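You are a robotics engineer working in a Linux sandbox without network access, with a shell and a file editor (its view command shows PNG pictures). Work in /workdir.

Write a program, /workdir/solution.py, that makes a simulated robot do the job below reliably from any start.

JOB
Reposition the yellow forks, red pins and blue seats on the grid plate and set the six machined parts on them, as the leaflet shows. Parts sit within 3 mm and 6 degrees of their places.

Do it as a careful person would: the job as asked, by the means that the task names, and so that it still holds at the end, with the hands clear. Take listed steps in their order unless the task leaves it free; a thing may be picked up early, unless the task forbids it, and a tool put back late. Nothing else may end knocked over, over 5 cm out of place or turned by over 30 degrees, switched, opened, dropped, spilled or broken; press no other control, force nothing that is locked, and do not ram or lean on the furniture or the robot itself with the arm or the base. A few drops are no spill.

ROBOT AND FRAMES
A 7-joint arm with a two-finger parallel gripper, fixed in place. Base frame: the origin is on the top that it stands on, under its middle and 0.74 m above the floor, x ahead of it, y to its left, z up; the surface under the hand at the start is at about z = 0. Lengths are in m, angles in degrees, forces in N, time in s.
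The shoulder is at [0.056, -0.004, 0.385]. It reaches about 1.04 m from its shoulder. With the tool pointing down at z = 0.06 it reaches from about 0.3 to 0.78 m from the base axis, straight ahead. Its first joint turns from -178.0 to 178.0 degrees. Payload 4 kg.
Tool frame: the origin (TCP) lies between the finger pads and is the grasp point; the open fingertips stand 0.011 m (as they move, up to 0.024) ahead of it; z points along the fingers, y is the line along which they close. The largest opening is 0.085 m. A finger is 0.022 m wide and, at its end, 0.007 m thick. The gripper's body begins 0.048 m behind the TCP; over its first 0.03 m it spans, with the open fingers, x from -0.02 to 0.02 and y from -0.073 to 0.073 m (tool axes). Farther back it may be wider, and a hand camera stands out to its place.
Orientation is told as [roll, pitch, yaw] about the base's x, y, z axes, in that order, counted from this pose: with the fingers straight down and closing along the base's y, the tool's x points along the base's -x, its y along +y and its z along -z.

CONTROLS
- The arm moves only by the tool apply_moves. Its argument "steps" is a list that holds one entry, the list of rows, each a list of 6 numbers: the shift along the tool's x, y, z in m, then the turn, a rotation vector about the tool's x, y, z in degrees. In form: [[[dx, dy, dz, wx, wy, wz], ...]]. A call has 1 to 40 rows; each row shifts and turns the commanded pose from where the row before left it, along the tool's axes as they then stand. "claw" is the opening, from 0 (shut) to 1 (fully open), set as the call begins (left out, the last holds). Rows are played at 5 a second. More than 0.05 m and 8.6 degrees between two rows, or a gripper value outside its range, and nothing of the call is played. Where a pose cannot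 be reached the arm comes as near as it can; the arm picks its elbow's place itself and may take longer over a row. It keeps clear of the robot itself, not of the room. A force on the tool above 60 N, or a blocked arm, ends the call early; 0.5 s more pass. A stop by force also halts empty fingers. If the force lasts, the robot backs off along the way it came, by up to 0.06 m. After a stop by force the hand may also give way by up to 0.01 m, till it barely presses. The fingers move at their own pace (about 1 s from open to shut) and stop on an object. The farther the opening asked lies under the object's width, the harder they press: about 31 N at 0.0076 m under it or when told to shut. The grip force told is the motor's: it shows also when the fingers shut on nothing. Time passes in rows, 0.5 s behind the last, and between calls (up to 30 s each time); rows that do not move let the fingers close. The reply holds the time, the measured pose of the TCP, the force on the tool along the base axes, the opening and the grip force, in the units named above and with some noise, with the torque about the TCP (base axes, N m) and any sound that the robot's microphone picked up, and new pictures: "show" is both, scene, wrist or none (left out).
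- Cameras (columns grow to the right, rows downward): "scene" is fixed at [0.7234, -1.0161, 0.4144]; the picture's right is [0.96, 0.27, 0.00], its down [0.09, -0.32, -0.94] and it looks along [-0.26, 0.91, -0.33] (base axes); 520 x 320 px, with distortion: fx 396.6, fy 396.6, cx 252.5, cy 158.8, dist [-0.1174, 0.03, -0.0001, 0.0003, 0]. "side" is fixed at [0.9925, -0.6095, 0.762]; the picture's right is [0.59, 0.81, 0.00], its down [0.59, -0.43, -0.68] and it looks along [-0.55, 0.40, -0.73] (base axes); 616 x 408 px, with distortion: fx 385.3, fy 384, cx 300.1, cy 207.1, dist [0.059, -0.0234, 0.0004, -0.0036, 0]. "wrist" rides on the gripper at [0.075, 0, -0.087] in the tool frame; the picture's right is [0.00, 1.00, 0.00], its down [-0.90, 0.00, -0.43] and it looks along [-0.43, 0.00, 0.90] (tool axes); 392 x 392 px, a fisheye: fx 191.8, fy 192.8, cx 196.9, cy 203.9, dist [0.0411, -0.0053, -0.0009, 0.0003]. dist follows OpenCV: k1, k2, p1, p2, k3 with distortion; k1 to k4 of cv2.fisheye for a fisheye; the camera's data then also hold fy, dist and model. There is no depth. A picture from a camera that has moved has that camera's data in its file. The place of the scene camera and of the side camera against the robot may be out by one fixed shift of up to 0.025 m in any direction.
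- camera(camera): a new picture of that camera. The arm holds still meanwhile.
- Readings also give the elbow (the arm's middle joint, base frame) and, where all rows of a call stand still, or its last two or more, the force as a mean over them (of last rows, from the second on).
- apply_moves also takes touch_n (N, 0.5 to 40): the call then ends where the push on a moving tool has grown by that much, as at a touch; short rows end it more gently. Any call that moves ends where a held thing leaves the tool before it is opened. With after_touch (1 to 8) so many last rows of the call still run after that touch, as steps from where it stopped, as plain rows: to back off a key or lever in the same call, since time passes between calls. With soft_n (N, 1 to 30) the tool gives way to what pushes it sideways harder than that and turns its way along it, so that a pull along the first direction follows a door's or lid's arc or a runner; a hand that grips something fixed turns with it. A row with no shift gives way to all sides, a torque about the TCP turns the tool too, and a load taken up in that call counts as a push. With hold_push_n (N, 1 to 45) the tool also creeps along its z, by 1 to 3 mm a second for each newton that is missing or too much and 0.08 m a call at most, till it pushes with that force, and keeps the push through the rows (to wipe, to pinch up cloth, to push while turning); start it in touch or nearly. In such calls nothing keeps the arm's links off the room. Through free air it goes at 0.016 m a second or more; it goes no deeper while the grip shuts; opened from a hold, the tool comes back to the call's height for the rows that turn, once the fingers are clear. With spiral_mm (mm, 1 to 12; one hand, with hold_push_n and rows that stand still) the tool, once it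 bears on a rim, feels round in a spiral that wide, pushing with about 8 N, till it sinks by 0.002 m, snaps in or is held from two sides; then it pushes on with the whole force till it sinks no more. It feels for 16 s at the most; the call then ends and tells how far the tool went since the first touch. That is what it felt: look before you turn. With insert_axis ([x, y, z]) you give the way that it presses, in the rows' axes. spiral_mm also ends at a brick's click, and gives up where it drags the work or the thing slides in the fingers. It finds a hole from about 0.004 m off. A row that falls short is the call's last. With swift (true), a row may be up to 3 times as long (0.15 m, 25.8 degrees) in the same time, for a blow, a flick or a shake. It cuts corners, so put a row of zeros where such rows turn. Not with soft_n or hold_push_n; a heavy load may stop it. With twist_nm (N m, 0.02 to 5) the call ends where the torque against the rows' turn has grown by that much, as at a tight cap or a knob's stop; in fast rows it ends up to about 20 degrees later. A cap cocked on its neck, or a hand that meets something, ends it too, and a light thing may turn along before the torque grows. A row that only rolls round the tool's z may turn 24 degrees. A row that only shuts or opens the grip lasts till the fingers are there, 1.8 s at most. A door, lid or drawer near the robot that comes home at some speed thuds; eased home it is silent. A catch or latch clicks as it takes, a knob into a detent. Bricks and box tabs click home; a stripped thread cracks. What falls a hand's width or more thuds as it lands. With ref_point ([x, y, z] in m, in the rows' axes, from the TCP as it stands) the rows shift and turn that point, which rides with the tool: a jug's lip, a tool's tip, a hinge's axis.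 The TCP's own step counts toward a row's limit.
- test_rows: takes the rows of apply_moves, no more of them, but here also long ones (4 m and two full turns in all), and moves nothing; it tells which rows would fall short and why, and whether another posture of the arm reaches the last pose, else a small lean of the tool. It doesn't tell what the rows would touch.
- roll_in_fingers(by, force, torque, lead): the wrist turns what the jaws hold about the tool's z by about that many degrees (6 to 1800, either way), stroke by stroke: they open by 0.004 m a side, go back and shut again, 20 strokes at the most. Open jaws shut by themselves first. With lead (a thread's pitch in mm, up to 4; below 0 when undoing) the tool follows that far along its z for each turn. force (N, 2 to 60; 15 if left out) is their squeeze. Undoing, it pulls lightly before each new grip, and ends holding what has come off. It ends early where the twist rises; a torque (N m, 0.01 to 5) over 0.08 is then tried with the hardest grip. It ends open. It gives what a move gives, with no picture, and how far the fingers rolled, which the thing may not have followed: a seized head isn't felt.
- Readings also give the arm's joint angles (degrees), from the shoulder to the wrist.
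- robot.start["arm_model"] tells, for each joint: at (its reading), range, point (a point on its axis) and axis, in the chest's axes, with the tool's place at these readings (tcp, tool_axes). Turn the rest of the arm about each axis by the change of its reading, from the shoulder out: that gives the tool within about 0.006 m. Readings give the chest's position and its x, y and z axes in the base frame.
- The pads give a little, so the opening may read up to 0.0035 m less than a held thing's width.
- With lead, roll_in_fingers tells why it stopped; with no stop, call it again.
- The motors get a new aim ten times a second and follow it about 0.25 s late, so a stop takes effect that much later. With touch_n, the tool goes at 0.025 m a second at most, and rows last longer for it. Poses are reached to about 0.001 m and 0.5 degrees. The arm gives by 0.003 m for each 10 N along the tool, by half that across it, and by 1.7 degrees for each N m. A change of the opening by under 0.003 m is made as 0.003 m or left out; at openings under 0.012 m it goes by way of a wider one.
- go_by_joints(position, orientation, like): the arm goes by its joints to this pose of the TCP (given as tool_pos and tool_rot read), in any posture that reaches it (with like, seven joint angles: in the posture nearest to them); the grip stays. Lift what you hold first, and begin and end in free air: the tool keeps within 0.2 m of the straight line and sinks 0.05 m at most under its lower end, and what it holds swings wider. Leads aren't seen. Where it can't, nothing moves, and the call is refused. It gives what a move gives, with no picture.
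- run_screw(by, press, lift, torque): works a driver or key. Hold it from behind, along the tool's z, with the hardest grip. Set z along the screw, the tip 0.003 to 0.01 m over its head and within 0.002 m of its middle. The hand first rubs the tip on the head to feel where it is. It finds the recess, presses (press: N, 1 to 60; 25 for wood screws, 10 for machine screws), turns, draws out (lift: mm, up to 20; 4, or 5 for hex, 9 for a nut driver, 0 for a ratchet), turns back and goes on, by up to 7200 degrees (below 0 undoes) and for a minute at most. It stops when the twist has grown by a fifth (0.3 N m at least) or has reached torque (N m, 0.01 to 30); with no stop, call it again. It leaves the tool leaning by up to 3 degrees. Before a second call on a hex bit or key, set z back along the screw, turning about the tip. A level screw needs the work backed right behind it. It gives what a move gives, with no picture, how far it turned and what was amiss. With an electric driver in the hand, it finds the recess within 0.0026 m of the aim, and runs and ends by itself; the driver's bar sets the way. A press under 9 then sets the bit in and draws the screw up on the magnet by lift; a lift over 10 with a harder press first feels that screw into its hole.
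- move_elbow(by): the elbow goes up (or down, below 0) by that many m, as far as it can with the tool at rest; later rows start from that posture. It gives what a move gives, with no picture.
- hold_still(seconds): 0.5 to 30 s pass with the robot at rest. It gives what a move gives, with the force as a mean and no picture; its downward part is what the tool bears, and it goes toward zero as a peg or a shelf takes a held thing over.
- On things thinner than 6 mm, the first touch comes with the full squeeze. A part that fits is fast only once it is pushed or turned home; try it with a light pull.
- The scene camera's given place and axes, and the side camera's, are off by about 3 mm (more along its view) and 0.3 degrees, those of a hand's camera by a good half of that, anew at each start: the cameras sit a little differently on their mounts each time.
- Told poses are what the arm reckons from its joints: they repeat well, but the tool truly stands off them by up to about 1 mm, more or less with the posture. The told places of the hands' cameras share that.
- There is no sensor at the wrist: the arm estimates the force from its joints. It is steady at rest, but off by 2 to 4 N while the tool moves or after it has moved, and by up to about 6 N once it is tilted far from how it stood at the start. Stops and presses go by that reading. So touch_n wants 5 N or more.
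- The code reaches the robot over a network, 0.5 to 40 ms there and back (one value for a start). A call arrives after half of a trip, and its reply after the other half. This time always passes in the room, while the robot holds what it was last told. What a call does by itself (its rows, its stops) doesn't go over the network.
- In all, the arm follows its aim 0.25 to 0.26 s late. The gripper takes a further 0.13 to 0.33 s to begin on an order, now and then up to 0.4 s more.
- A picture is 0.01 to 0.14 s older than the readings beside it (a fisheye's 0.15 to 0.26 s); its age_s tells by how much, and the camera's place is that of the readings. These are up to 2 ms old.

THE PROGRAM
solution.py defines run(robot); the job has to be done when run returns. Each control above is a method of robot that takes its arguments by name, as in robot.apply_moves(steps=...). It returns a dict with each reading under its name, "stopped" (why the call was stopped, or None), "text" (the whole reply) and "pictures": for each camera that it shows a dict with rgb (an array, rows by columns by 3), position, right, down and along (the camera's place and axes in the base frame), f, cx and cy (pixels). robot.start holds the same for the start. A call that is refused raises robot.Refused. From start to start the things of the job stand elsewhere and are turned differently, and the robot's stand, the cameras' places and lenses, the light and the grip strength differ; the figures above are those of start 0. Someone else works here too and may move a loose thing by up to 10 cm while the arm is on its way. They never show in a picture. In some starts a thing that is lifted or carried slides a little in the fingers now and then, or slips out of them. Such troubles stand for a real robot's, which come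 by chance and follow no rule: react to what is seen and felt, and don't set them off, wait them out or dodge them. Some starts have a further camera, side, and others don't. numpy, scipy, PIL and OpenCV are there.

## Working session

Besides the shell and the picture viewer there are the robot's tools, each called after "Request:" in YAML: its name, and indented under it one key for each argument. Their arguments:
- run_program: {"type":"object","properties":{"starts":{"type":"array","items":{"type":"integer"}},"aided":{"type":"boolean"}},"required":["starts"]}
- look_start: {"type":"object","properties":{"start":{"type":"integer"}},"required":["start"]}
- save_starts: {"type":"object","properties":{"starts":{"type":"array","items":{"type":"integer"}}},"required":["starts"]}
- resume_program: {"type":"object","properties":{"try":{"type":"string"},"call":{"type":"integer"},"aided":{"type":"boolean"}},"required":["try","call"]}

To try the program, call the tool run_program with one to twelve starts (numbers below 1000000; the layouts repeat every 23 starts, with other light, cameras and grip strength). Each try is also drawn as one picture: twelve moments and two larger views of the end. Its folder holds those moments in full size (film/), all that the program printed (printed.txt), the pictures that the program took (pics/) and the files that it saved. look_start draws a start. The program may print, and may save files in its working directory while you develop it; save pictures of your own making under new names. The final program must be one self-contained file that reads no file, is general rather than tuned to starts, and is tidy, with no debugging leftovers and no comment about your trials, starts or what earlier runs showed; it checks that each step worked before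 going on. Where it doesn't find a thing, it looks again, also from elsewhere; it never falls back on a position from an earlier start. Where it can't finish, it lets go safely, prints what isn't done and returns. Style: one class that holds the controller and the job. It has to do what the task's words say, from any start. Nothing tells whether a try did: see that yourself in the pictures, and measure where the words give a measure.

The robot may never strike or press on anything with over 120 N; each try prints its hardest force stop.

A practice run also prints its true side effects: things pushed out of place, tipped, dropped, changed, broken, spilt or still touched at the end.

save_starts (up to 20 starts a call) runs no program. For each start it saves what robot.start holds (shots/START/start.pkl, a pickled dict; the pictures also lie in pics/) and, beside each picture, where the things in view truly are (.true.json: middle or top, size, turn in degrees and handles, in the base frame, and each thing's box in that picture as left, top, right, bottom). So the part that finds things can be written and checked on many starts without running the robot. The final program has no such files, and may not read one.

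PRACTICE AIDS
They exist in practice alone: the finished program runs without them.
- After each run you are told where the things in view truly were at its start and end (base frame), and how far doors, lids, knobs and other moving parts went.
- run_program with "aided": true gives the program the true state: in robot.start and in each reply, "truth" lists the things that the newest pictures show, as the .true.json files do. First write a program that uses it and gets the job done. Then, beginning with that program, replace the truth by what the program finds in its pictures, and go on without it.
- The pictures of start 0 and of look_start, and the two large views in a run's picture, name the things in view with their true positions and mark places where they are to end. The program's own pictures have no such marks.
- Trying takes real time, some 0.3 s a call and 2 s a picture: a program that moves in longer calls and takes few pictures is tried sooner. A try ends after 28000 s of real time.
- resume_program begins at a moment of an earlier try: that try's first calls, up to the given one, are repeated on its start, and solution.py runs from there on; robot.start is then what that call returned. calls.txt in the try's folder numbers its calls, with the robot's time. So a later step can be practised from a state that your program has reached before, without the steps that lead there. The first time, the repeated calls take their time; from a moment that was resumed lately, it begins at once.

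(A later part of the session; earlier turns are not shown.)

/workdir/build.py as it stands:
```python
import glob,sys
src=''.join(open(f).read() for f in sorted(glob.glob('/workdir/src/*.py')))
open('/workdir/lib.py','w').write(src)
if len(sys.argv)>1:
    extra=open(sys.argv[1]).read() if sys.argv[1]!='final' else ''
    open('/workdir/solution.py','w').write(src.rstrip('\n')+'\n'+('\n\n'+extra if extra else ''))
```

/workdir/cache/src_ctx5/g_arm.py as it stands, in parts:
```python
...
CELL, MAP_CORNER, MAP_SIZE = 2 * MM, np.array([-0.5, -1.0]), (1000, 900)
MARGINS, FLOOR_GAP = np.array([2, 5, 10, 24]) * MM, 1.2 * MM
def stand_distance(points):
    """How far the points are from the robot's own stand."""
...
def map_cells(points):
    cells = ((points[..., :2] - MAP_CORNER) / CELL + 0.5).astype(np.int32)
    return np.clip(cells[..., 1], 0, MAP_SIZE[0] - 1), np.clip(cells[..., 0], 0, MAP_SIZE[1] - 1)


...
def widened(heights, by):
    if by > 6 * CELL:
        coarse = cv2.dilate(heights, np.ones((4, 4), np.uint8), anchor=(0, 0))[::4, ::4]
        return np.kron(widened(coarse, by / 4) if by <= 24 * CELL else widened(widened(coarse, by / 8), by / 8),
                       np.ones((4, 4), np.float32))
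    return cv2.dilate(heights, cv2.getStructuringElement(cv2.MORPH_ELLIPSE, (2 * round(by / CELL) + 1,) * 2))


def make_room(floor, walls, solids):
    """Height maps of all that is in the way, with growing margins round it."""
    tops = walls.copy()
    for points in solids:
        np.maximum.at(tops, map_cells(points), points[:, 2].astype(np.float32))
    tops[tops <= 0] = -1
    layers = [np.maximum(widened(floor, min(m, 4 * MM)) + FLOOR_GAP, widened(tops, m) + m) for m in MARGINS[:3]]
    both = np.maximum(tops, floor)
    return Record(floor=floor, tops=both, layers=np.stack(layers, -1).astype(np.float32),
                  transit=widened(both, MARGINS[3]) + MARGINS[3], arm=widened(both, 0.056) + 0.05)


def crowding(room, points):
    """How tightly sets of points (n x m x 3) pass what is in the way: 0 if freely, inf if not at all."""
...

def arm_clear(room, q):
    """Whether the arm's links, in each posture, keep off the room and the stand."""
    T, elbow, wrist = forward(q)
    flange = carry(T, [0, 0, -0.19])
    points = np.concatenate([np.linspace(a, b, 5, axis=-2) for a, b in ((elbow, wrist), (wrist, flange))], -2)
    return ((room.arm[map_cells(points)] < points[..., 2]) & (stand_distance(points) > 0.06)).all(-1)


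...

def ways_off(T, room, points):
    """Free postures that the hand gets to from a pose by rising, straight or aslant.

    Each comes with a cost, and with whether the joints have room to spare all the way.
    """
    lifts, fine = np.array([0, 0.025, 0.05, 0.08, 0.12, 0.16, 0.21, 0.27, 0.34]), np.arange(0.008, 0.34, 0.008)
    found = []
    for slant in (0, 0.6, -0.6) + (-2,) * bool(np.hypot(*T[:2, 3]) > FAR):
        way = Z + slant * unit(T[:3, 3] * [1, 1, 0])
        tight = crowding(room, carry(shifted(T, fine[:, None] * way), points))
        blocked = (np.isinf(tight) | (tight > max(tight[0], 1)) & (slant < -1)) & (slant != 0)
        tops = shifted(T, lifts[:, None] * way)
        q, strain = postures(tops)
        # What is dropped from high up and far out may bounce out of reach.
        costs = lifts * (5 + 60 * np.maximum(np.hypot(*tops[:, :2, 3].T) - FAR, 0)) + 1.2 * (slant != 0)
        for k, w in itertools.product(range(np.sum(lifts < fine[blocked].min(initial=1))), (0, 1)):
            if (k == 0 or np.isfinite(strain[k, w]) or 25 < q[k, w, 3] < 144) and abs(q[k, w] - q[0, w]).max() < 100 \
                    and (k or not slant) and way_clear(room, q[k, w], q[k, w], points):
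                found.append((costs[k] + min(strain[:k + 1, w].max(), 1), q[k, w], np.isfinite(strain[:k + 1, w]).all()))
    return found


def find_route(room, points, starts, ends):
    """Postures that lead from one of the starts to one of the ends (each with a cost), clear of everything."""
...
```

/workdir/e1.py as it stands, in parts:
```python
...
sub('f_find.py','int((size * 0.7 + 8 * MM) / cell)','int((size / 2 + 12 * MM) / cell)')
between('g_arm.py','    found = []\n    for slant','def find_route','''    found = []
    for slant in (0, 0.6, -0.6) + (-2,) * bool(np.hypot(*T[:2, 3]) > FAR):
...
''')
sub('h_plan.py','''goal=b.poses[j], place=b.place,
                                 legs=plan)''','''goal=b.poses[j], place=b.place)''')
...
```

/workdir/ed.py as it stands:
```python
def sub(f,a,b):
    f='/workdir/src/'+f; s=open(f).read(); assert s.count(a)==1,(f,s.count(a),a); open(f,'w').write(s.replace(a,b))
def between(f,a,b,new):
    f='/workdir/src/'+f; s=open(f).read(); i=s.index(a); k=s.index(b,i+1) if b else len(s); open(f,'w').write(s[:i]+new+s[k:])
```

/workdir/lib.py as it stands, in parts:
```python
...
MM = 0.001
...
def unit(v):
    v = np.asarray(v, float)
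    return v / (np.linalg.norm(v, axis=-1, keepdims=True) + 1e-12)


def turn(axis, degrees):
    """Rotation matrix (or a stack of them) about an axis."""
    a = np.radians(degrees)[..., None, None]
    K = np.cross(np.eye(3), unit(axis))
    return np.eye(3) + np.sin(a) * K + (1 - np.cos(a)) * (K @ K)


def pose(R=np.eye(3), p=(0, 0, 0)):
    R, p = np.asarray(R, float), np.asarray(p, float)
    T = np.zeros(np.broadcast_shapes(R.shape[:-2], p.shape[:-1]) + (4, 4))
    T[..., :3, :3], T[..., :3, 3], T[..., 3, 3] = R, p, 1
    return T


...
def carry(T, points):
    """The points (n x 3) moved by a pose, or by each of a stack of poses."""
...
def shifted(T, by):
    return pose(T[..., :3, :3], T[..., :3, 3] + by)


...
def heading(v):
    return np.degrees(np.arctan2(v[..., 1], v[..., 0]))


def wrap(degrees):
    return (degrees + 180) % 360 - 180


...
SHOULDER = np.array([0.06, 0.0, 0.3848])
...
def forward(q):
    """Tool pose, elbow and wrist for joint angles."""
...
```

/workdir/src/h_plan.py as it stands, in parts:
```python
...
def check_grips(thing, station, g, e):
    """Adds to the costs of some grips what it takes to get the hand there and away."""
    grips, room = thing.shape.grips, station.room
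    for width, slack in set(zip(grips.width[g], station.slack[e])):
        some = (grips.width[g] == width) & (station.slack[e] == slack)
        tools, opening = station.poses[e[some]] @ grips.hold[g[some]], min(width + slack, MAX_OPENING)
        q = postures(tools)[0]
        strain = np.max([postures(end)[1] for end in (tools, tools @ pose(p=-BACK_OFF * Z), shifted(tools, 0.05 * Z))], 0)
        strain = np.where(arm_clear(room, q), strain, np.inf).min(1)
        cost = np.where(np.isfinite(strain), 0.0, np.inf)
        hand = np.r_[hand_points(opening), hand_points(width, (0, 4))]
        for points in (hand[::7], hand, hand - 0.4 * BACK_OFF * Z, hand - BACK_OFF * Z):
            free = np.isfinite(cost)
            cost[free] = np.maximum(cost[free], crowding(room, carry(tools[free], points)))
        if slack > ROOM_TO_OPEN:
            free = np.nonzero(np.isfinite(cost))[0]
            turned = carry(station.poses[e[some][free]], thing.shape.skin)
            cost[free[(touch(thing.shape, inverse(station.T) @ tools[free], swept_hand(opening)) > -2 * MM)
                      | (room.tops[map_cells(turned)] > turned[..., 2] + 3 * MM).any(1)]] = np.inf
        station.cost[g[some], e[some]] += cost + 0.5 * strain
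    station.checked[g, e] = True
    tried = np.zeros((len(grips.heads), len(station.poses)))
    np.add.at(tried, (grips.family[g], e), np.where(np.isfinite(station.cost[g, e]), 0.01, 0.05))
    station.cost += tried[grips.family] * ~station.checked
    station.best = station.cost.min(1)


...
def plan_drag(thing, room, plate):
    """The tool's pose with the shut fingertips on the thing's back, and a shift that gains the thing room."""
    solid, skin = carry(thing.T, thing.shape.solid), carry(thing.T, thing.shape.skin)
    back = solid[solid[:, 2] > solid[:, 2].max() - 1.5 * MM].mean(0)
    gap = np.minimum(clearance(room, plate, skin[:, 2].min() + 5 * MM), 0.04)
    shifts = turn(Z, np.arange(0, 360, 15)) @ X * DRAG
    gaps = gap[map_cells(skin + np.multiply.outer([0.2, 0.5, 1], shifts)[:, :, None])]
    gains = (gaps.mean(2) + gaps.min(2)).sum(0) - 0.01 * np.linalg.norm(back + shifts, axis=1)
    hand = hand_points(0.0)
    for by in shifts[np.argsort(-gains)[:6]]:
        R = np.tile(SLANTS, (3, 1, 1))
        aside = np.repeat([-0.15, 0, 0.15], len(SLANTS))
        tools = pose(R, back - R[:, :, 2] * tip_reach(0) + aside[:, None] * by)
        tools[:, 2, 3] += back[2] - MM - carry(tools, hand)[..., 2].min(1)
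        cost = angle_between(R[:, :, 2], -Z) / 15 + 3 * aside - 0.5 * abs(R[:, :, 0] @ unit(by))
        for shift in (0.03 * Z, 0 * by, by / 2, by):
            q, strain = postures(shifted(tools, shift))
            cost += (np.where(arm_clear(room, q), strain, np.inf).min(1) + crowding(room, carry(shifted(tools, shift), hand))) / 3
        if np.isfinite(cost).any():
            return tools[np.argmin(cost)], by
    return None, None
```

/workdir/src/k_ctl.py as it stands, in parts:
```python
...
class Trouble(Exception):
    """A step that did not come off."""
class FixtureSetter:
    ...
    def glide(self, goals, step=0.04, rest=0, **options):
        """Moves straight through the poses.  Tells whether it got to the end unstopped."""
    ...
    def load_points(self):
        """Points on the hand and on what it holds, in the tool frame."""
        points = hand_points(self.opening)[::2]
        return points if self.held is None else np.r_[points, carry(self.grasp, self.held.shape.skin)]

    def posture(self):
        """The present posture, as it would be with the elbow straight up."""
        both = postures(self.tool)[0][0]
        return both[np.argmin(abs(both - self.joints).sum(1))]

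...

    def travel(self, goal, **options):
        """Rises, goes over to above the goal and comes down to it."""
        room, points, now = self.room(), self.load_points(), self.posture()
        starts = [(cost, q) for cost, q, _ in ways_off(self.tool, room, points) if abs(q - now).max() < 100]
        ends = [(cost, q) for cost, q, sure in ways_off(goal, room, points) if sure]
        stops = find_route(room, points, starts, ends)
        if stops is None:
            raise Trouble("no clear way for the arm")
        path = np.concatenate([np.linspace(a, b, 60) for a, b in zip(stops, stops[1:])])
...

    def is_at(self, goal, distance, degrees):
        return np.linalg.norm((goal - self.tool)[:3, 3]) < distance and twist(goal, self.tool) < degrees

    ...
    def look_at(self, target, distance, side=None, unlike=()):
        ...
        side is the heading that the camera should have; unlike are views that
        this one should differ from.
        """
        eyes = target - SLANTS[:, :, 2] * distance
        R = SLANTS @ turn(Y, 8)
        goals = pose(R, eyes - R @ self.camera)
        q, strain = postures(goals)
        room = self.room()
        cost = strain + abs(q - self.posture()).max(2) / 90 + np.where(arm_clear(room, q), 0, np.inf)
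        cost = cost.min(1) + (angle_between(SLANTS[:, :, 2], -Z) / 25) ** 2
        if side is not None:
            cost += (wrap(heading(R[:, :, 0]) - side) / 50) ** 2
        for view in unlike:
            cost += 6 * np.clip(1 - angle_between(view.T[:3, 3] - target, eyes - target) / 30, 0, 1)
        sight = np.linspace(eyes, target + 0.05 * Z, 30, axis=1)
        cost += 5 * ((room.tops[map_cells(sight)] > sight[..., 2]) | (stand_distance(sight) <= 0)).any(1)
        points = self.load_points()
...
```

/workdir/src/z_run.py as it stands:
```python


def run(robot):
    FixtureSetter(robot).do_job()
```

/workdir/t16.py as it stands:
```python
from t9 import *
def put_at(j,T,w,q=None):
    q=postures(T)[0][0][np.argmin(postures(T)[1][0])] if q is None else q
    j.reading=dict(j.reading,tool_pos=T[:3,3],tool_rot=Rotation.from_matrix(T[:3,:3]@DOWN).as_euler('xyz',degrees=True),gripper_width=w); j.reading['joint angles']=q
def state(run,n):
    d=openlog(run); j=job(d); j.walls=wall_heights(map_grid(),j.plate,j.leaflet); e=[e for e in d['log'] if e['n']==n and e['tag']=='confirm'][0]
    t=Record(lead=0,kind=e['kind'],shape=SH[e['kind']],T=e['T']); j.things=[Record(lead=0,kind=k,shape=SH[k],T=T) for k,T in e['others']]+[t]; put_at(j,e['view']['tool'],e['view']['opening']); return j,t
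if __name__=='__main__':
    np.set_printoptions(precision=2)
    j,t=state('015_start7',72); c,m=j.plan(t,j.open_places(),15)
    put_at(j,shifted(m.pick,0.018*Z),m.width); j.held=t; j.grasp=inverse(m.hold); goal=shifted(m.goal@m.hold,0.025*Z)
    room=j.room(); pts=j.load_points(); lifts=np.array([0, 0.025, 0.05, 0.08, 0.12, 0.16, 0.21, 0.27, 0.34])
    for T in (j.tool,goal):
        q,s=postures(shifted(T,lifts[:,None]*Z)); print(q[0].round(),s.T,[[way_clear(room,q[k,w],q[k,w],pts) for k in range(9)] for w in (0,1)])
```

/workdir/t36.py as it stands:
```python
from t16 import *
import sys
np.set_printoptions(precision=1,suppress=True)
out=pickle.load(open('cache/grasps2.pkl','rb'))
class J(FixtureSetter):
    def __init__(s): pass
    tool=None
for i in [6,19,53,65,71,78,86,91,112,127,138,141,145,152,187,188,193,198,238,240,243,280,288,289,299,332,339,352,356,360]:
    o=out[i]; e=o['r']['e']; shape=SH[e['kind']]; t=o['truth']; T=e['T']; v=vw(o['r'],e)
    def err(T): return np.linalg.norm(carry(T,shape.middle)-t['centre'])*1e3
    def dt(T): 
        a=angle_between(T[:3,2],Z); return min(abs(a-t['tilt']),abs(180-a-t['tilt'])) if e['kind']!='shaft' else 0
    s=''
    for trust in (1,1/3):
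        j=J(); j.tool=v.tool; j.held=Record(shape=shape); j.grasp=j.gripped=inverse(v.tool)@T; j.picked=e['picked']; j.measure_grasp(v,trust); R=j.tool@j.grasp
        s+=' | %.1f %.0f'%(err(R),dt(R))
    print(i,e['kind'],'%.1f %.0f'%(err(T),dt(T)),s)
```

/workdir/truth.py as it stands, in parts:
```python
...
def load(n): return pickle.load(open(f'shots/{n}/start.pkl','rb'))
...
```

```bash
cd /workdir && cat > t37.py <<'E'
# elbow swivel statistics
from lib import *
import pickle,glob
np.set_printoptions(precision=0,suppress=True,linewidth=200)
def swivel(q):
    T,e,w=forward(np.array(q,float)); a=unit(w-SHOULDER); v=unit((e-SHOULDER)-a*((e-SHOULDER)@a)); up=unit(Z-a*a[2]); 
    return np.degrees(np.arctan2(np.cross(up,v)@a,up@v))
S=[]
for f in sorted(glob.glob('runs/022_*/log.pkl')):
    d=pickle.load(open(f,'rb')); prev=None; L=[]
    for n,k,a,q,p,r,s,F in d['joints']:
        sw=swivel(q); L.append(sw)
        if prev is not None and k=='apply_moves' and abs(sw-prev[0])>14: print(f[5:16],n,len(a['steps'][0]),'%.0f>%.0f'%(prev[0],sw),np.array(prev[1]),np.array(q),(np.array(p)-prev[2])*1e3)
        prev=(sw,q,np.array(p))
    print(f,np.percentile(np.abs(L),[50,75,90,99]))
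E
python3 t37.py | cut -c1-190
```

```text
022_start19 11 31 -6>18 [  22.   36.   14.   90.    0.   56. -102.] [-29.  22. -41. 127.  15.  53.  67.] [-266.  -66.   -1.]
022_start19 19 32 12>-19 [ 17.  52. -11.  58.   2.  75. 125.] [ -2.  74.  24.  50. -42.  87. -26.] [  22. -247. -163.]
022_start19 56 27 4>-34 [ 31.  53.  -2.  85.  -4.  49. 150.] [ 33.  70.  41.  49. -40.  72.  -1.] [211. -75.  16.]
022_start19 74 9 -1>16 [  7.  56.   5.  80.   5.  44. -98.] [-29.  61. -15.  78. -13.  46. -71.] [ -9. -95.  -5.]
022_start19 175 27 13>-12 [ 24.  38. -16.  87.  21.  50. 131.] [ 40.  44.  21. 120. -28.  36.  18.] [-213. -142. -148.]
022_start19 209 31 4>31 [  12.   36.   -2.   89.   11.   57. -110.] [-43.  31. -61. 126.  27.  58.  52.] [-266.  -69.   -4.]
022_start19 232 15 3>-16 [ 28.  31.  -0. 100.   0.  41.   2.] [ 32.  68.  24.  29. -17.  67. -84.] [289.  98. -11.]
022_start19 240 31 4>31 [  12.   36.   -3.   89.   11.   58. -110.] [-42.  31. -61. 126.  27.  57.  52.] [-267.  -67.   -4.]
022_start19 263 15 3>-15 [ 26.  31.  -2. 101.   0.  41.   2.] [ 32.  68.  24.  27. -16.  68. -84.] [292.  98. -12.]
022_start19 283 19 7>28 [ 69.  22. -11. 116.  19.  49.  -3.] [ 10.  55. -30.  57.  18.  77. 117.] [421. -64.  -6.]
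022_start19 302 15 3>-15 [ 27.  31.  -1. 101.  -0.  40.   2.] [ 32.  68.  24.  28. -17.  67. -84.] [291.  98. -12.]
022_start19 322 19 7>29 [ 70.  22. -11. 116.  19.  49.  -2.] [  9.  55. -30.  58.  18.  77. 116.] [421. -63.  -3.]
022_start19 330 16 -3>14 [ 48.  64.   8.  54.  20.  78. 128.] [-11.  72.  -9.  42. -24.  94. 130.] [  67. -226.   14.]
022_start19 332 21 14>-4 [-11.  72.  -9.  42. -24.  94. 130.] [ 51.  25.  14. 118.  31.  20. 113.] [-160.  152.   69.]
022_start19 356 19 6>27 [ 71.  22. -10. 116.  18.  50.  -2.] [ 10.  55. -28.  57.  16.  77. 117.] [422. -63.  -6.]
022_start19 375 15 3>-15 [ 27.  31.  -2. 100.   1.  41.   1.] [ 32.  68.  24.  28. -16.  67. -84.] [290.  98. -13.]
022_start19 383 31 4>32 [  12.   36.   -2.   89.   11.   57. -110.] [-42.  31. -62. 126.  28.  58.  51.] [-267.  -65.   -3.]
022_start19 406 15 3>-16 [ 27.  31.  -1. 100.   0.  41.   2.] [ 33.  68.  24.  29. -17.  67. -84.] [289. 100. -11.]
022_start19 414 31 4>31 [  12.   36.   -2.   89.   11.   57. -110.] [-42.  31. -61. 126.  27.  57.  51.] [-266.  -68.   -3.]
022_start19 437 15 3>-15 [ 27.  31.  -1. 100.   0.  41.   2.] [ 32.  68.  24.  28. -17.  68. -84.] [290.  98. -12.]
022_start19 457 19 7>28 [ 69.  22. -12. 116.  19.  50.  -2.] [ 10.  55. -29.  57.  17.  77. 117.] [422. -63.  -4.]
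022_start19 476 15 3>-15 [ 26.  31.  -2. 101.   1.  40.   2.] [ 32.  68.  24.  29. -16.  67. -84.] [290.  99. -11.]
022_start19 484 31 4>31 [  12.   36.   -2.   89.   11.   57. -110.] [-42.  31. -61. 126.  27.  57.  52.] [-266.  -66.   -3.]
022_start19 507 15 3>-16 [ 27.  31.  -1. 100.  -0.  41.   2.] [ 33.  67.  24.  30. -17.  66. -83.] [289.  99. -11.]
022_start19 515 31 4>31 [  12.   36.   -2.   90.   11.   56. -110.] [-42.  31. -61. 126.  27.  57.  52.] [-265.  -66.   -3.]
022_start19 538 15 3>-15 [ 26.  31.  -2. 101.   0.  41.   2.] [ 32.  68.  24.  28. -16.  67. -84.] [290. 102. -12.]
022_start19 546 31 4>31 [  12.   36.   -2.   89.   11.   57. -110.] [-42.  31. -61. 126.  27.  58.  52.] [-265.  -67.   -2.]
022_start19 569 15 3>-16 [ 27.  31.  -1. 101.  -0.  40.   2.] [ 33.  68.  25.  29. -17.  67. -84.] [291.  99. -11.]
022_start19 589 19 7>28 [ 69.  22. -11. 116.  19.  50.  -2.] [ 10.  55. -29.  57.  17.  76. 117.] [421. -63.  -5.]
022_start19 610 15 3>-15 [ 27.  31.  -2. 100.   1.  41.   1.] [ 32.  68.  23.  30. -16.  66. -84.] [290. 100. -11.]
022_start19 630 19 7>29 [ 69.  22. -12. 116.  19.  50.  -3.] [ 10.  55. -30.  58.  18.  76. 116.] [421. -62.  -6.]
022_start19 649 15 3>-15 [ 27.  30.  -1. 101.   0.  40.   2.] [ 32.  68.  24.  28. -17.  67. -84.] [290. 100. -12.]
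022_start19 657 31 4>32 [  12.   36.   -2.   89.   11.   57. -110.] [-43.  31. -62. 126.  27.  57.  51.] [-266.  -66.   -2.]
022_start19 680 15 3>-15 [ 27.  31.  -1. 101.   0.  41.   2.] [ 32.  68.  24.  29. -17.  67. -84.] [291.  98. -12.]
022_start19 700 19 7>28 [ 69.  22. -11. 116.  19.  50.  -2.] [ 10.  55. -29.  57.  17.  77. 117.] [421. -63.  -6.]
022_start19 719 15 3>-15 [ 27.  31.  -1. 100.   0.  41.   2.] [ 32.  68.  24.  29. -17.  66. -83.] [290.  98. -11.]
022_start19 739 19 7>29 [ 70.  22. -11. 116.  18.  49.  -2.] [ 10.  55. -30.  57.  18.  77. 116.] [422. -62.  -4.]
022_start19 758 15 3>-16 [ 28.  31.  -0. 100.   0.  41.   2.] [ 32.  68.  24.  30. -17.  66. -84.] [291.  98. -12.]
022_start19 778 19 7>28 [ 70.  22. -11. 116.  19.  50.  -3.] [ 10.  55. -30.  57.  18.  77. 117.] [422. -62.  -5.]
022_start19 797 15 3>-16 [ 27.  31.  -1. 100.   0.  41.   2.] [ 32.  68.  24.  29. -17.  67. -84.] [290.  98. -13.]
022_start19 817 19 7>28 [ 70.  22. -11. 116.  19.  50.  -2.] [ 10.  55. -29.  58.  17.  76. 117.] [421. -65.  -6.]
022_start19 836 15 2>-16 [ 28.  31.   0. 100.  -0.  41.   2.] [ 33.  68.  25.  29. -18.  67. -83.] [290. 100. -10.]
022_start19 844 31 4>32 [  12.   36.   -3.   89.   11.   57. -110.] [-42.  31. -62. 126.  28.  58.  51.] [-265.  -68.   -3.]
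022_start19 867 15 3>-15 [ 27.  31.  -1. 100.   0.  41.   1.] [ 33.  67.  24.  30. -16.  66. -83.] [289. 100. -11.]
022_start19 887 19 7>29 [ 70.  22. -11. 116.  19.  50.  -3.] [ 10.  55. -30.  57.  18.  77. 116.] [421. -64.  -6.]
022_start19 906 15 3>-15 [ 27.  30.  -1. 101.   0.  40.   2.] [ 32.  68.  24.  29. -17.  66. -84.] [290.  99. -12.]
022_start19 926 19 7>28 [ 70.  22. -11. 116.  19.  49.  -2.] [ 10.  55. -29.  57.  17.  77. 117.] [421. -65.  -4.]
022_start19 945 15 3>-15 [ 26.  31.  -2. 100.   0.  41.   2.] [ 32.  68.  24.  30. -16.  66. -84.] [290.  99. -11.]
022_start19 953 31 4>31 [  12.   36.   -2.   89.   11.   57. -110.] [-42.  31. -61. 126.  27.  58.  52.] [-265.  -68.   -2.]
022_start19 976 15 4>-16 [ 27.  31.  -2. 100.   1.  41.   1.] [ 32.  68.  25.  30. -17.  66. -83.] [290.  97. -11.]
022_start19 984 31 4>31 [  12.   36.   -2.   89.   11.   57. -110.] [-42.  31. -61. 126.  26.  58.  52.] [-266.  -67.   -2.]
022_start19 1007 15 4>-16 [ 26.  31.  -2. 100.   1.  41.   1.] [ 33.  67.  24.  30. -17.  66. -83.] [290.  99. -10.]
022_start19 1027 19 7>28 [ 70.  22. -11. 116.  19.  50.  -3.] [ 10.  55. -29.  56.  17.  77. 117.] [422. -61.  -6.]
runs/022_start19/log.pkl [ 4.  7. 17. 32.]
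022_start21 13 24 -1>-28 [ 36.  38.   6.  86. -13.  52.  66.] [ 33.  69.  38.  27. -40.  75. -78.] [261.  33.  -2.]
022_start21 21 19 9>28 [  5.  22. -17. 118.  16.  35. -34.] [ 55.  85. -21.  28.  34. 105.  18.] [ -32.  305. -163.]
022_start21 55 21 2>-35 [ 26.  52.   2.  82. -34.  63.  24.] [  73.   64.   43.   80.  -48.   55. -112.] [-32. 103. -83.]
022_start21 71 11 2>18 [  61.   55.    1.   64.    6.   64. -123.] [ 32.  66. -14.  47. -11.  82. -96.] [ 79. -45.   6.]
022_start21 73 11 18>-3 [ 32.  66. -14.  47. -11.  82. -96.] [  56.   57.    7.   80.   -8.   44. -139.] [-63.  -7. -93.]
022_start21 94 36 4>-44 [  89.   75.   -1.   64. -149.  -79. -152.] [ 50.  84.  39. 120. -17. -67. -48.] [ 446. -348.   33.]
022_start21 139 40 4>58 [ 34.  83.   4.  28. 152. -73. 103.] [-10.  92. -44. 125.  10. -93.  52.] [  13. -249.   65.]
022_start21 172 18 -10>10 [  4.  65.  16.  56. -14.  71.  10.] [-4. 64. -7. 61.  8. 55. 98.] [ 35.   6. -19.]
022_start21 196 28 8>-19 [-2. 67. -5. 62.  6. 51. 80.] [ 60.  64.  25.  76. -32.  47. -70.] [-235.  424.   -1.]
022_start21 247 28 12>-12 [ 22.  51. -12. 101. -11.  37.  72.] [ 31.  53.  18. 108. -63.  50. -51.] [  2. -16.  -4.]
022_start21 263 27 8>-33 [ -1.  81.  -2.  38. -42.  80. 120.] [ 45.  70.  40.  54. -41.  68. -40.] [-66. 130.  11.]
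022_start21 320 24 4>28 [14. 74.  2. 44. -1. 55. -8.] [ 30.  66. -28.  74.  25.  46.  74.] [-314.  267.   -1.]
022_start21 377 20 5>-17 [-11.  51.  -3. 101. -26.  50. 151.] [52. 83. 25. 25. -4. 94. 47.] [ 96. 321. -21.]
022_start21 396 28 -9>-33 [ 65.  39.  18. 120.  21.  42. 110.] [ 54.  50.  48. 124. -45.  46.  17.] [-10. -63. -50.]
022_start21 418 18 9>40 [20. 78. -4. 40.  6. 32. -3.] [-11.  68. -41.  72.  11.  43.  76.] [-195.  -68.   50.]
022_start21 464 16 7>26 [ -4.  77.  -2.  45. -21.  32. -36.] [-24.  56. -28.  91. -14.  33.  18.] [-270.   72.   72.]
022_start21 488 33 2>-16 [ 33.  39.   1. 122.  48.  29.  43.] [ 12.  49.  24. 101. -42.  40. -64.] [118. -87. -31.]
022_start21 518 23 3>17 [ 24.  29.  -1. 122.   2.  40.   4.] [ 16.  32. -29. 125.  48.  38.  97.] [36. 31. -3.]
022_start21 524 28 3>-33 [ 44.  46.  -1. 131.  -1.  26. 135.] [ 47.  70.  35. 119. -48.  68.  33.] [-36. -16. -15.]
022_start21 539 23 2>-38 [ 28.  66.   0.  99. -63.  57. -18.] [ 106.   74.   42.   71.  -11.   69. -121.] [-64.  65.   8.]
runs/022_start21/log.pkl [ 5. 13. 33. 50.]
022_start22 16 26 -3>-34 [ 47.  35.   9.  93. -15.  48.  59.] [ 47.  62.  44.  48. -43.  66. -76.] [262.  33.  -0.]
022_start22 32 29 -6>26 [  52.   60.   11.   82.  -14.   40. -140.] [ 38.  79. -21.  35.  22.  68.  -6.] [121.  75.  -4.]
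022_start22 67 5 2>18 [ 31.  18.  -1. 131.  72.  16.  80.] [ 17.  51. -21. 136. 136.  43.  17.] [  -0.    1. -160.]
022_start22 83 20 4>-11 [ 45.  46.  -3. 117. -19.  29. -29.] [ 19.  53.  17.  94. -45.  42. -62.] [ 318. -133.    7.]
022_start22 85 30 -11>8 [ 19.  53.  17.  94. -45.  42. -62.] [ 38.  49.  -7. 100.  20.  40.  31.] [-151.  114.    7.]
022_start22 99 31 9>-15 [ 37.  50.  -8. 100.  20.  37.  31.] [ 25.  53.  22.  93. -39.  42. -70.] [ 150. -138.    8.]
022_start22 144 18 -3>11 [ 34.  57.   7.  76.  -9.  48. -22.] [ 59.  50. -12.  95.  16.  36.  12.] [-301.  160.   -3.]
022_start22 160 27 3>-30 [82. 43. -1. 99. 36. 51. 12.] [ 101.   68.   36.   74.   -8.   60. -115.] [ -8.  63. -94.]
022_start22 176 18 4>29 [73. 74. -1. 76. 53. 77. 25.] [ 16.  55. -34.  93.  40.  45.  97.] [ 57. -50.  31.]
022_start22 208 16 -0>15 [ 15.  46.   4. 102.   6.  42. -17.] [ -0.  50. -17. 103.  38.  36.  52.] [ 39. -10. -21.]
022_start22 267 29 8>29 [ 37.  72.  -5.  73. 137. -61. -41.] [ 20.  73. -26.  84. 152. -41. 128.] [ 24. -31.  -5.]
022_start22 334 18 14>40 [ -2.  55. -13.  77. -23.  57.   6.] [  1.  87. -32.  26.  -8.  85.  80.] [ 72.  69. -68.]
022_start22 344 9 4>-12 [ 20.  62.   1.  49.  -9.  71. 104.] [49. 65. 18. 48. 10. 74. 77.] [-44.  78.  10.]
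022_start22 370 24 4>50 [75. 64. -1. 68. 29. 67. 44.] [  2.  87. -45.  72.  -9.  57. 122.] [ 68. -66. -31.]
022_start22 386 34 6>-12 [45. 73. -0. 38. 21. 91. 41.] [  20.   73.   18.   43.  -32.   58. -124.] [ 221. -109.  -44.]
022_start22 418 15 -9>22 [54. 52. 15. 84. 26. 49. -1.] [ 12.  73. -17.  42.  26.  65. 100.] [ 182. -108.  -76.]
022_start22 434 35 16>-7 [ 27.  72. -10.  32.  37.  83. 112.] [ 13.  62.  12.  66. -22.  55. -67.] [-62. -94. -87.]
022_start22 440 40 -7>30 [ 13.  66.  12.  66. -23.  52. -66.] [ -5.  46. -39. 107.  52.  39. 114.] [-153.   31.   98.]
022_start22 492 23 1>-14 [ 69.  26.   3. 128.   4.  35.  20.] [ 79.  30.  32. 126. -40.  41. -75.] [ 9. 44. -2.]
runs/022_start22/log.pkl [ 4. 10. 26. 51.]
022_start26 9 30 1>-33 [ 47.  33.   4.  96. -10.  46.  53.] [  42.   66.   42.   32.  -42.   78. -112.] [292.  42.   4.]
022_start26 17 33 12>58 [ 22.  32. -17.  99.  13.  62. -44.] [ 38.  72. -60.  88.  60.  63. 100.] [-175.  266. -164.]
022_start26 89 15 10>-5 [ 66.  44. -12. 123.  -5.  26.  48.] [ 87.  46.  10. 118. -36.  33. -13.] [-25.  46. -11.]
022_start26 220 22 4>-15 [  8.  50.  -2. 106.   4.  24.  80.] [ 41.  62.  21.  72. -24.  50. -14.] [ 73. 231.  14.]
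022_start26 333 30 3>-16 [ 54.  48.  -2. 122.  17.  41.   4.] [  37.   77.   23.   37.  -44.   57. -119.] [465. 318. -14.]
022_start26 393 21 0>17 [14. 67.  3. 69. 35. 19. 45.] [-12.  53. -18.  94. -22.  45.  19.] [-277.   57.   72.]
runs/022_start26/log.pkl [ 5.  8. 15. 56.]
022_start31 11 24 -10>-26 [-20.  43.  18.  77.  -6.  57. -54.] [ -56.   39.   46.  101.  -43.   68. -119.] [-372.  -98.   -3.]
022_start31 17 18 1>15 [ -84.   19.    5.  136.  -24.   45. -160.] [ -37.   46.  -17.   74.   -3.   67. -154.] [417.   2.  20.]
022_start31 47 20 17>1 [-19.  70. -13.  52.  32.  58.  88.] [-13.  47.   2. 111.   4.  35.  10.] [-302.  135.   14.]
022_start31 124 15 7>-10 [-60.  62.  -4. 102. 161. -77.  61.] [-53.  39.  20. 124. 141. -48.  16.] [-22. -99.  -5.]
022_start31 155 19 8>-8 [ 10.  37.  -9. 122.   4.  44. 127.] [ -6.  35.  18. 138. -30.  43.  80.] [-72. -65.   8.]
022_start31 167 29 1>29 [  22.   32.    3.  128.  -15.   39. -125.] [ -8.  42. -43. 126.  27.  54.   3.] [-25. -41.  13.]
022_start31 180 40 3>43 [  -6.   35.   -1.  126.  -21.   39. -156.] [-16.  43. -66. 137.  55.  54.   5.] [-51.  26.  25.]
022_start31 231 17 1>15 [ 32.  41.   2. 133. -10.  22.   7.] [ -2.  35. -22. 126.  12.  42.  89.] [ 36. -48.  65.]
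022_start31 247 40 4>-36 [ 20.  36.  -2. 123.  -4.  44. 130.] [ 43.  50.  54. 138. -54.  64. -58.] [-74.   0.  -4.]
runs/022_start31/log.pkl [ 4.  7. 17. 42.]
022_start39 5 38 2>44 [  -7.   33.    2.   99.  -21.   52. -157.] [-62.  41. -72. 128.  32.  61.  57.] [-264.  -50.   -9.]
022_start39 16 26 -3>-32 [ 33.  36.   9.  92. -16.  51.  74.] [ 33.  65.  40.  38. -42.  71. -70.] [262.  33.   1.]
022_start39 56 19 2>20 [ 56.  61.   0. 106.  10.  59.   3.] [  6.  37. -31. 126.  26.  45.  92.] [ 50. -58.  88.]
022_start39 62 17 2>-26 [-12.  36.   0. 133. -20.  36. 150.] [ 69.  60.  32. 117. -28.  53.  35.] [-54. 117. -67.]
022_start39 75 17 1>-26 [-13.  34.   2. 138. -21.  33. 154.] [ 64.  60.  33. 121. -35.  53.  35.] [-39. 114. -71.]
022_start39 125 3 3>17 [   8.   40.   -1.  118.  -84.   -3. -103.] [  -6.   50.  -20.  118.  -62.  -19. -121.] [ -0.   0. -49.]
022_start39 139 19 8>29 [  4.  35. -10. 132. -14.  40. -89.] [ 18.  61. -30. 119.  29.  48. -35.] [-19.  20. -91.]
022_start39 162 24 2>-22 [ 39.  60.  -0. 112.  -3.  53.  -1.] [  81.   39.   39.  130.  -30.   47. -106.] [-19.  42.  82.]
022_start39 174 19 4>23 [ 12.  34.  -4. 137. -22.  38. -82.] [ 13.  64. -23. 117.  14.  48. -28.] [ -5.   3. -95.]
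022_start39 187 24 2>-32 [  8.  34.   0. 138. -14.  32. 154.] [ 62.  68.  37. 108. -31.  75.  36.] [-12.  70. -48.]
022_start39 193 15 3>-12 [ 67.  34.  -1. 132.   4.  38. 138.] [ 39.  42.  21. 130. -21.  48. 118.] [ 47. -88.  -7.]
022_start39 205 15 -10>4 [ 38.  42.  19. 128. -20.  49. 115.] [ 64.  34.  -3. 131.   5.  38. 137.] [-55.  80.   8.]
runs/022_start39/log.pkl [ 3. 13. 25. 43.]
022_start40 3 20 -5>-48 [ 28.  27.  16. 120. -55.  33.  63.] [ 48.  69.  57.  40. -48.  68. -77.] [291. 171.   8.]
022_start40 29 29 3>-27 [12. 54. -1. 94.  1. 32.  0.] [  12.   73.   33.   52.  -35.   63. -118.] [ 172. -110.   -2.]
022_start40 57 40 -2>-32 [ 82.  45.   5. 125.  84.  26.  20.] [  40.   74.   38.   43.   -9.   81. -111.] [ 369. -168.   22.]
022_start40 74 11 14>-3 [  -6.   63.  -11.   53.  -18.   70. -110.] [  22.   80.   12.   27.    3.   88. -134.] [ -8.  31. -89.]
022_start40 80 25 -5>30 [  22.   78.   12.   38.    3.   78. -134.] [ 23.  83. -25.  39.   1.  98. -36.] [-242.  218.   30.]
022_start40 92 15 -0>21 [  74.   44.    4.  115.    8.   26. -139.] [ 33.  48. -26. 118.  32.  26. -72.] [ 46. -52.  -4.]
022_start40 112 28 1>21 [ -2.  52.   2.  91. -15.  39. -76.] [  8.  60. -21.  83.  47.  59.  37.] [ 0. 50. -8.]
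022_start40 188 15 10>-4 [ 22.  54. -10.  85.   5.  49. -32.] [  45.   64.    9.   59.  -18.   55. -105.] [ 33. 206.  -5.]
022_start40 202 28 -8>14 [  6.  62.  14.  66. -15.  54. -80.] [  9.  68. -11.  59.  36.  65.  57.] [-1. 36. -2.]
022_start40 245 17 2>18 [  64.   34.    1.  128.   45.   32. -104.] [ -9.  57. -18.  81.  14.  52. -42.] [ 290. -185.  -51.]
022_start40 286 20 6>21 [  34.   80.    2.   27.   -7.   66. -150.] [ 28.  69. -18.  54.  14.  65. -42.] [-114.  -64.   14.]
022_start40 312 21 3>36 [ 90.  47.  -1.  95.  37.  55. -26.] [ 49.  65. -37.  72.  50.  63. 116.] [139.  55. -64.]
runs/022_start40/log.pkl [ 7. 17. 30. 36.]
022_start43 11 24 -3>-37 [ 42.  39.   9.  84. -15.  54.  63.] [ 48.  68.  46.  35. -36.  68. -86.] [235.  62. -11.]
022_start43 27 40 7>-21 [51. 80. -0. 33.  1. 82.  2.] [ 62.  85.  17. 126. 117.  83. 126.] [  98. -348.  106.]
022_start43 36 37 -18>10 [ 72.  95.  12. 134. 122.  86. 129.] [90. 67. -7. 72. 12. 78.  2.] [-395.  254.    1.]
022_start43 64 22 1>21 [  43.   51.    2.   99.   -3.   30. -129.] [  5.  60. -20.  77.  24.  48. -32.] [ 196. -166.    8.]
022_start43 76 29 3>29 [  4.  52.  -0.  89. -11.  48. -86.] [-16.  55. -34. 101.  46.  39.  42.] [-13. -35. -17.]
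022_start43 90 27 2>28 [  56.   56.    1.   80.   -1.   44. -100.] [ 58.  68. -26.  64.  47.  72.  38.] [-24.  26.  -4.]
022_start43 126 9 6>20 [  46.   70.    1.   30.    7.   82. -107.] [ 18.  68. -16.  42. -11.  74. -82.] [ 45. -78.  10.]
022_start43 140 9 24>9 [ 20.  77. -13.  19.  -9.  87. -80.] [ 38.  62.  -4.  48.  12.  67. -74.] [-53.  31.   4.]
022_start43 142 9 9>26 [ 38.  62.  -4.  48.  12.  67. -74.] [  9.  68. -23.  45.  -6.  71. -47.] [ 44. -77.   4.]
022_start43 154 37 -8>20 [  40.   84.   18.   22.  -18.   76. -105.] [ 46.  63. -19.  78.  25.  43.  62.] [-250.   29.   -3.]
022_start43 188 23 3>-21 [ 66.  48.  -0. 115.   1.  16.  52.] [ 38.  68.  27.  56. -29.  61. -13.] [415. -66.  14.]
022_start43 247 10 -4>10 [34. 56.  9. 67. 16. 71. 55.] [-1. 52. -9. 86. -1. 41. 86.] [  3. -90. -69.]
022_start43 261 17 -3>20 [21. 52.  7. 83.  2. 53. 42.] [  5.  54. -21.  87.  24.  44. 119.] [ 10.  35. -19.]
022_start43 283 24 10>27 [  1.  50. -10.  91.  -4.  47.  -6.] [ -1.  53. -32.  98.  52.  40.  94.] [ 24.  20. -18.]
022_start43 296 24 2>-24 [ 19.  48.   1.  98.   8.  29. 128.] [ 34.  57.  33.  90. -39.  46.  16.] [ 14.  -2. -19.]
022_start43 319 13 -6>25 [ 45.  51.  12.  87.  23.  58. -20.] [-18.  59. -26.  83.   3.  49.  61.] [  58. -114.  -55.]
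022_start43 350 28 -1>-27 [27. 57.  6. 65. 19. 74. 87.] [ 21.  63.  34.  69. -35.  70. -43.] [  4. -53. -70.]
022_start43 360 24 3>-21 [  4.  59.   0.  83.  -0.  38. 103.] [ 69.  63.  27.  79. -35.  46. -30.] [-221.  434.   -2.]
022_start43 387 10 4>-10 [ 34.  49.  -2.  84. -29.  58. -19.] [ 72.  46.  17. 112. -16.  20. -46.] [-82. -39. -83.]
022_start43 423 14 9>-11 [  4.  63.  -7.  78. -42.  54. 128.] [39. 63. 17. 47. -8. 80. 92.] [20. 38. 75.]
022_start43 446 15 11>41 [40. 70. -7. 55. 28. 70. 46.] [  9.  80. -37.  41.  13.  82. 123.] [  8. -25.   5.]
022_start43 493 22 -1>20 [ 46.  44.   4. 116.   9.  34.  24.] [ 16.  64. -19.  70.  46.  35. 123.] [390.  58.  -9.]
022_start43 509 28 1>19 [ 33.  23.   4. 135.  -3.  32.   3.] [ 30.  32. -32. 131.  50.  41. 106.] [28. 62. -9.]
022_start43 535 4 14>29 [ 77.  90.  -5.  24.  28. 108.  27.] [ 79.  96.  -4.   8.  28. 118.  32.] [-7. 20. 19.]
022_start43 537 7 29>14 [ 79.  96.  -4.   8.  28. 118.  32.] [ 70.  62. -13.  72.  29.  67.  29.] [ -1. -12.  29.]
022_start43 567 15 -5>10 [93. 58.  9. 88. 27. 68. 32.] [ 42.  32. -14. 120.  -1.  26.  68.] [ 31. -54.  33.]
022_start43 580 30 8>32 [ 27.  63.  -6. 117.  98. -40.  -1.] [ 20.  72. -30.  95. 149. -31. 131.] [33. 86. -5.]
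022_start43 630 11 11>-6 [  4.  61.  -7.  45. -20.  82. -35.] [ 38.  71.  12.  43. -12.  67. -88.] [ -45.  180. -153.]
022_start43 649 17 9>-9 [ 13.  78.  -2.  36. -46.  84. -64.] [ 46.  53.  15.  71.  -9.  51. -32.] [-62.   1.  16.]
022_start43 659 29 6>35 [ 18.  85.   1.  31. -41.  86. -56.] [-13.  69. -35.  84. -24.  33. 109.] [  15. -106.   39.]
022_start43 683 9 -2>-19 [ 22.  63.   8.  47. -16.  68.  77.] [51. 67. 26. 47.  4. 70. 50.] [-45.  78.   6.]
022_start43 701 32 5>-32 [ 28.  42.  -4. 114.  -4.  11.  18.] [  25.   76.   39.   40.  -33.   77. -120.] [ 247. -119.  -31.]
022_start43 743 18 7>-14 [ 19.  36.  -8. 130.  -3.  51.  -9.] [  69.   38.   28.  126.  -20.   46. -114.] [ 37.  84. -29.]
022_start43 751 28 -2>15 [   2.   48.    6.  142.  -65.   21. -110.] [ 15.  51. -17. 134.  19.  26. -30.] [-46.  22.   3.]
runs/022_start43/log.pkl [ 7. 14. 24. 37.]
```

```bash
cd /workdir && export OMP_NUM_THREADS=1 OPENBLAS_NUM_THREADS=1 && python3 - <<'E'
from ed import *
between('k_ctl.py','    def travel(self, goal, **options):','    def is_at(self','''    def retreat(self):
        """Gets the arm out of a tight spot: up, and round toward the plate."""
        here, room, points = self.tool, self.room(), self.load_points()
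        swing = np.clip(wrap(heading(self.plate[:3, 3]) - heading(here[:3, 3])), -20, 20)
        out = unit(here[:3, 3] * [1, 1, 0]) * np.clip(0.55 - np.hypot(*here[:2, 3]), -0.08, 0.08)
        share = np.linspace(0, 1, 9)
        for rise in (0.02, 0.06, 0.12, 0.2, 0.3):
            path = pose(turn(Z, swing * share)) @ shifted(here, rise * Z + share[:, None] * out)
            if crowding(room, carry(path, points)).max() < 2:
                self.glide(path[::4], step=0.02)
                return

    def travel(self, goal, **options):
        """Rises, goes over to above the goal and comes down to it."""
        room, points, now = self.room(), self.load_points(), self.posture()
        starts = [(cost, q) for cost, q, _ in ways_off(self.tool, room, points) if abs(q - now).max() < 100]
        ends = [(cost, q) for cost, q, sure in ways_off(goal, room, points) if sure]
        stops = find_route(room, points, starts, ends)
        if not ends or starts and stops is None:
            raise Trouble("no clear way for the arm")
        # In rows the arm swings its elbow out as it likes, so only short and simple ways are gone in rows.
        if stops and abs(np.diff([self.joints, *stops], axis=0))[:, ::2].sum(0).max() < 28 \\
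                and min(abs(q[5]) for q in stops) > 14:
            self.glide([*forward(np.linspace(stops[0], stops[-1], 4) if len(stops) < 3 else np.array(stops))[0], goal],
                       rest=1, **options)
        else:
            top = forward(stops[0])[0] if stops else self.tool
            for rise in (0.004, 0.04, 0.09, None, None):
                self.glide([shifted(top, rise * Z)], **options) if rise else self.retreat()
                if stops := find_route(room, points, [(0, self.joints)], ends):
                    break
            else:
                raise Trouble("no clear way for the arm")
            for a, b in zip(stops, stops[1:]):
                self.swing(a, b)
            self.glide([goal], rest=1)
        if not self.is_at(goal, 8 * MM, 3):
            raise Trouble("the arm did not get where it should")

''')
between('g_arm.py','def arm_clear(room, q):','def ways_off(','''def arm_crowding(room, q):
    """How tightly the arm's links, in each posture, pass the room and the stand: 0 if freely, inf if not at all."""
    T, elbow, wrist = forward(q)
    flange = carry(T, [0, 0, -0.19])
    points = np.concatenate([np.linspace(a, b, 5, axis=-2) for a, b in ((elbow, wrist), (wrist, flange))], -2)
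    cells = map_cells(points)
    clear = ((room.arm[cells] < points[..., 2]) & (stand_distance(points) > 0.06)).all(-1)
    gap = (room.to_back[cells][..., :5] - np.linspace(0.17, 0.09, 5)).min(-1)
    return np.where(clear, np.maximum(-gap, 0) / 0.03, np.inf)


def way_clear(room, qa, qb, points):
    """Whether the hand's points and the arm pass freely as the joints go from qa to qb."""
    q = np.linspace(qa, qb, 2 + int(abs(qb - qa).max() / 2.5))
    at = carry(forward(q)[0], points)
    return bool(np.all(np.maximum(room.transit[map_cells(at)], 0.045) < at[..., 2]) and stand_distance(at).min() > 0.02
                and np.isfinite(arm_crowding(room, q)).all())


''')
sub('g_arm.py','''                  transit=widened(both, MARGINS[3]) + MARGINS[3], arm=widened(both, 0.056) + 0.05)''','''                  transit=widened(both, MARGINS[3]) + MARGINS[3], arm=widened(both, 0.056) + 0.05,
                  to_back=cv2.distanceTransform((walls < 0.5).astype(np.uint8), cv2.DIST_L2, 3) * CELL)''')
sub('h_plan.py','''        strain = np.where(arm_clear(room, q), strain, np.inf).min(1)
''','''        strain = (strain + arm_crowding(room, q)).min(1)
''')
sub('h_plan.py','''            cost += (np.where(arm_clear(room, q), strain, np.inf).min(1) + crowding(room, carry(shifted(tools, shift), hand))) / 3''','''            cost += ((strain + arm_crowding(room, q)).min(1) + crowding(room, carry(shifted(tools, shift), hand))) / 3''')
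sub('k_ctl.py','''        cost = strain + abs(q - self.posture()).max(2) / 90 + np.where(arm_clear(room, q), 0, np.inf)''','''        cost = strain + abs(q - self.posture()).max(2) / 90 + arm_crowding(room, q) / 2''')
E
grep -n "arm_clear" src/*.py; python3 build.py; cat t19.py | head -70
```

```text
# whole job on the kinematic stand-in: finds planner / route failures
from t6 import *
import lib; lib.plate_as_seen=lambda v,p:p; lib.make_shapes=lambda:SH
class J(FixtureSetter):
    def picture(s): return None
    def squared(s,v): return v
    def confirm(s,t,v): return True
    def review(s,v): return []
    def measure_grasp(s,v): pass
    def search(s,*a): s.things+=s.lost; s.lost=[]; print('search',end=' ')
    def open_to(s,w): FixtureSetter.open_to(s,w or s.w)
    def pick(s,t,m): s.w=m.width; s.n+=1; FixtureSetter.pick(s,t,m)
    def put(s,m): t=s.held; FixtureSetter.put(s,m); t.T=m.goal
    def drag(s,t): print('DRAG',t.kind,end=' '); T,by=plan_drag(t,s.room([t]),s.plate); t.T=shifted(t.T,by*0.5)
def make(n):
    pl,lf,F=pickle.load(open(f'cache/f{n}.pkl','rb'))
    j=J(Fake(n)); j.set_plate(pl); j.leaflet=lf; j.walls=wall_heights(map_grid(),pl,lf); j.n=j.vias=0
    j.things=[Record(lead=1,kind=k,shape=SH[k],T=T) for k,T in F]; return j
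if __name__=='__main__':
  for n in map(int,sys.argv[1:]):
    j=make(n); t0=time.time()
    try: j.fill_places()
    except (Trouble,SystemError) as e: print('STOP',e)
    print(n,'picks',j.n,'vias',j.vias,'sim %.0f cpu %.0f'%(j.robot.t,time.time()-t0),flush=True)
```

```bash
cd /workdir && export OMP_NUM_THREADS=1 OPENBLAS_NUM_THREADS=1 && python3 - <<'E'
from ed import *
between('k_ctl.py','    def travel(self, goal, **options):','    def is_at(self','''    def route_from_above(self, top, ends, **options):
        """Rises to a pose, or farther, till there is a way by the joints from wherever the arm has put its elbow."""
        room, points = self.room(), self.load_points()
        for rise in (0.004, 0.04, 0.09, None, None):
            if rise is None:
                self.retreat()
            else:
                self.glide([shifted(top, rise * Z)], **options)
            if stops := find_route(room, points, [(0, self.joints)], ends):
                return stops
        raise Trouble("no clear way for the arm")

    def travel(self, goal, **options):
        """Rises, goes over to above the goal and comes down to it."""
        room, points, now = self.room(), self.load_points(), self.posture()
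        starts = [(cost, q) for cost, q, _ in ways_off(self.tool, room, points) if abs(q - now).max() < 100]
        ends = [(cost, q) for cost, q, sure in ways_off(goal, room, points) if sure]
        if not ends:
            raise Trouble("no clear way for the arm")
        stops = np.array(find_route(room, points, starts, ends) or [self.joints])
        # In rows the arm swings its elbow out as it likes, so only short and simple ways are gone in rows.
        rolled = abs(np.diff([self.joints, *stops], axis=0))[:, ::2].sum(0).max()
        if len(stops) == 2 and rolled < 28 and abs(stops[:, 5]).min() > 14:
            between = np.linspace(*stops, 2 + int(abs(stops[1] - stops[0]).max() / 12))
            self.glide([*forward(between)[0], goal], rest=1, **options)
        else:
            stops = self.route_from_above(forward(stops[0])[0] if len(stops) > 1 else self.tool, ends, **options)
            for a, b in zip(stops, stops[1:]):
                self.swing(a, b)
            self.glide([goal], rest=1)
        if not self.is_at(goal, 8 * MM, 3):
            raise Trouble("the arm did not get where it should")

''')
E
python3 build.py; sed -i 's/def measure_grasp(s,v): pass/def measure_grasp(s,v,t): pass/' t19.py; (timeout 550 python3 t19.py 0 2 4 6 8 10 > /tmp/a.txt 2>&1 &  timeout 550 python3 t19.py 1 3 5 7 9 11 > /tmp/b.txt 2>&1; wait); cut -c1-250 /tmp/a.txt /tmp/b.txt
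```

```text
0 picks 16 vias 0 sim 375 cpu 23
2 picks 17 vias 0 sim 397 cpu 25
4 picks 18 vias 0 sim 475 cpu 30
6 picks 17 vias 0 sim 416 cpu 24
8 picks 17 vias 0 sim 388 cpu 26
10 picks 16 vias 0 sim 354 cpu 23
1 picks 16 vias 0 sim 387 cpu 19
3 picks 17 vias 0 sim 395 cpu 24
5 picks 19 vias 0 sim 476 cpu 35
7 picks 17 vias 0 sim 441 cpu 21
9 picks 18 vias 0 sim 424 cpu 24
11 picks 18 vias 0 sim 454 cpu 29
```

```bash
cd /workdir && sed 's/DROP=0;/DROP=0.3;/' x_dbg.py > x_drop.py && python3 build.py x_dbg.py
```

```text
(no output)
```

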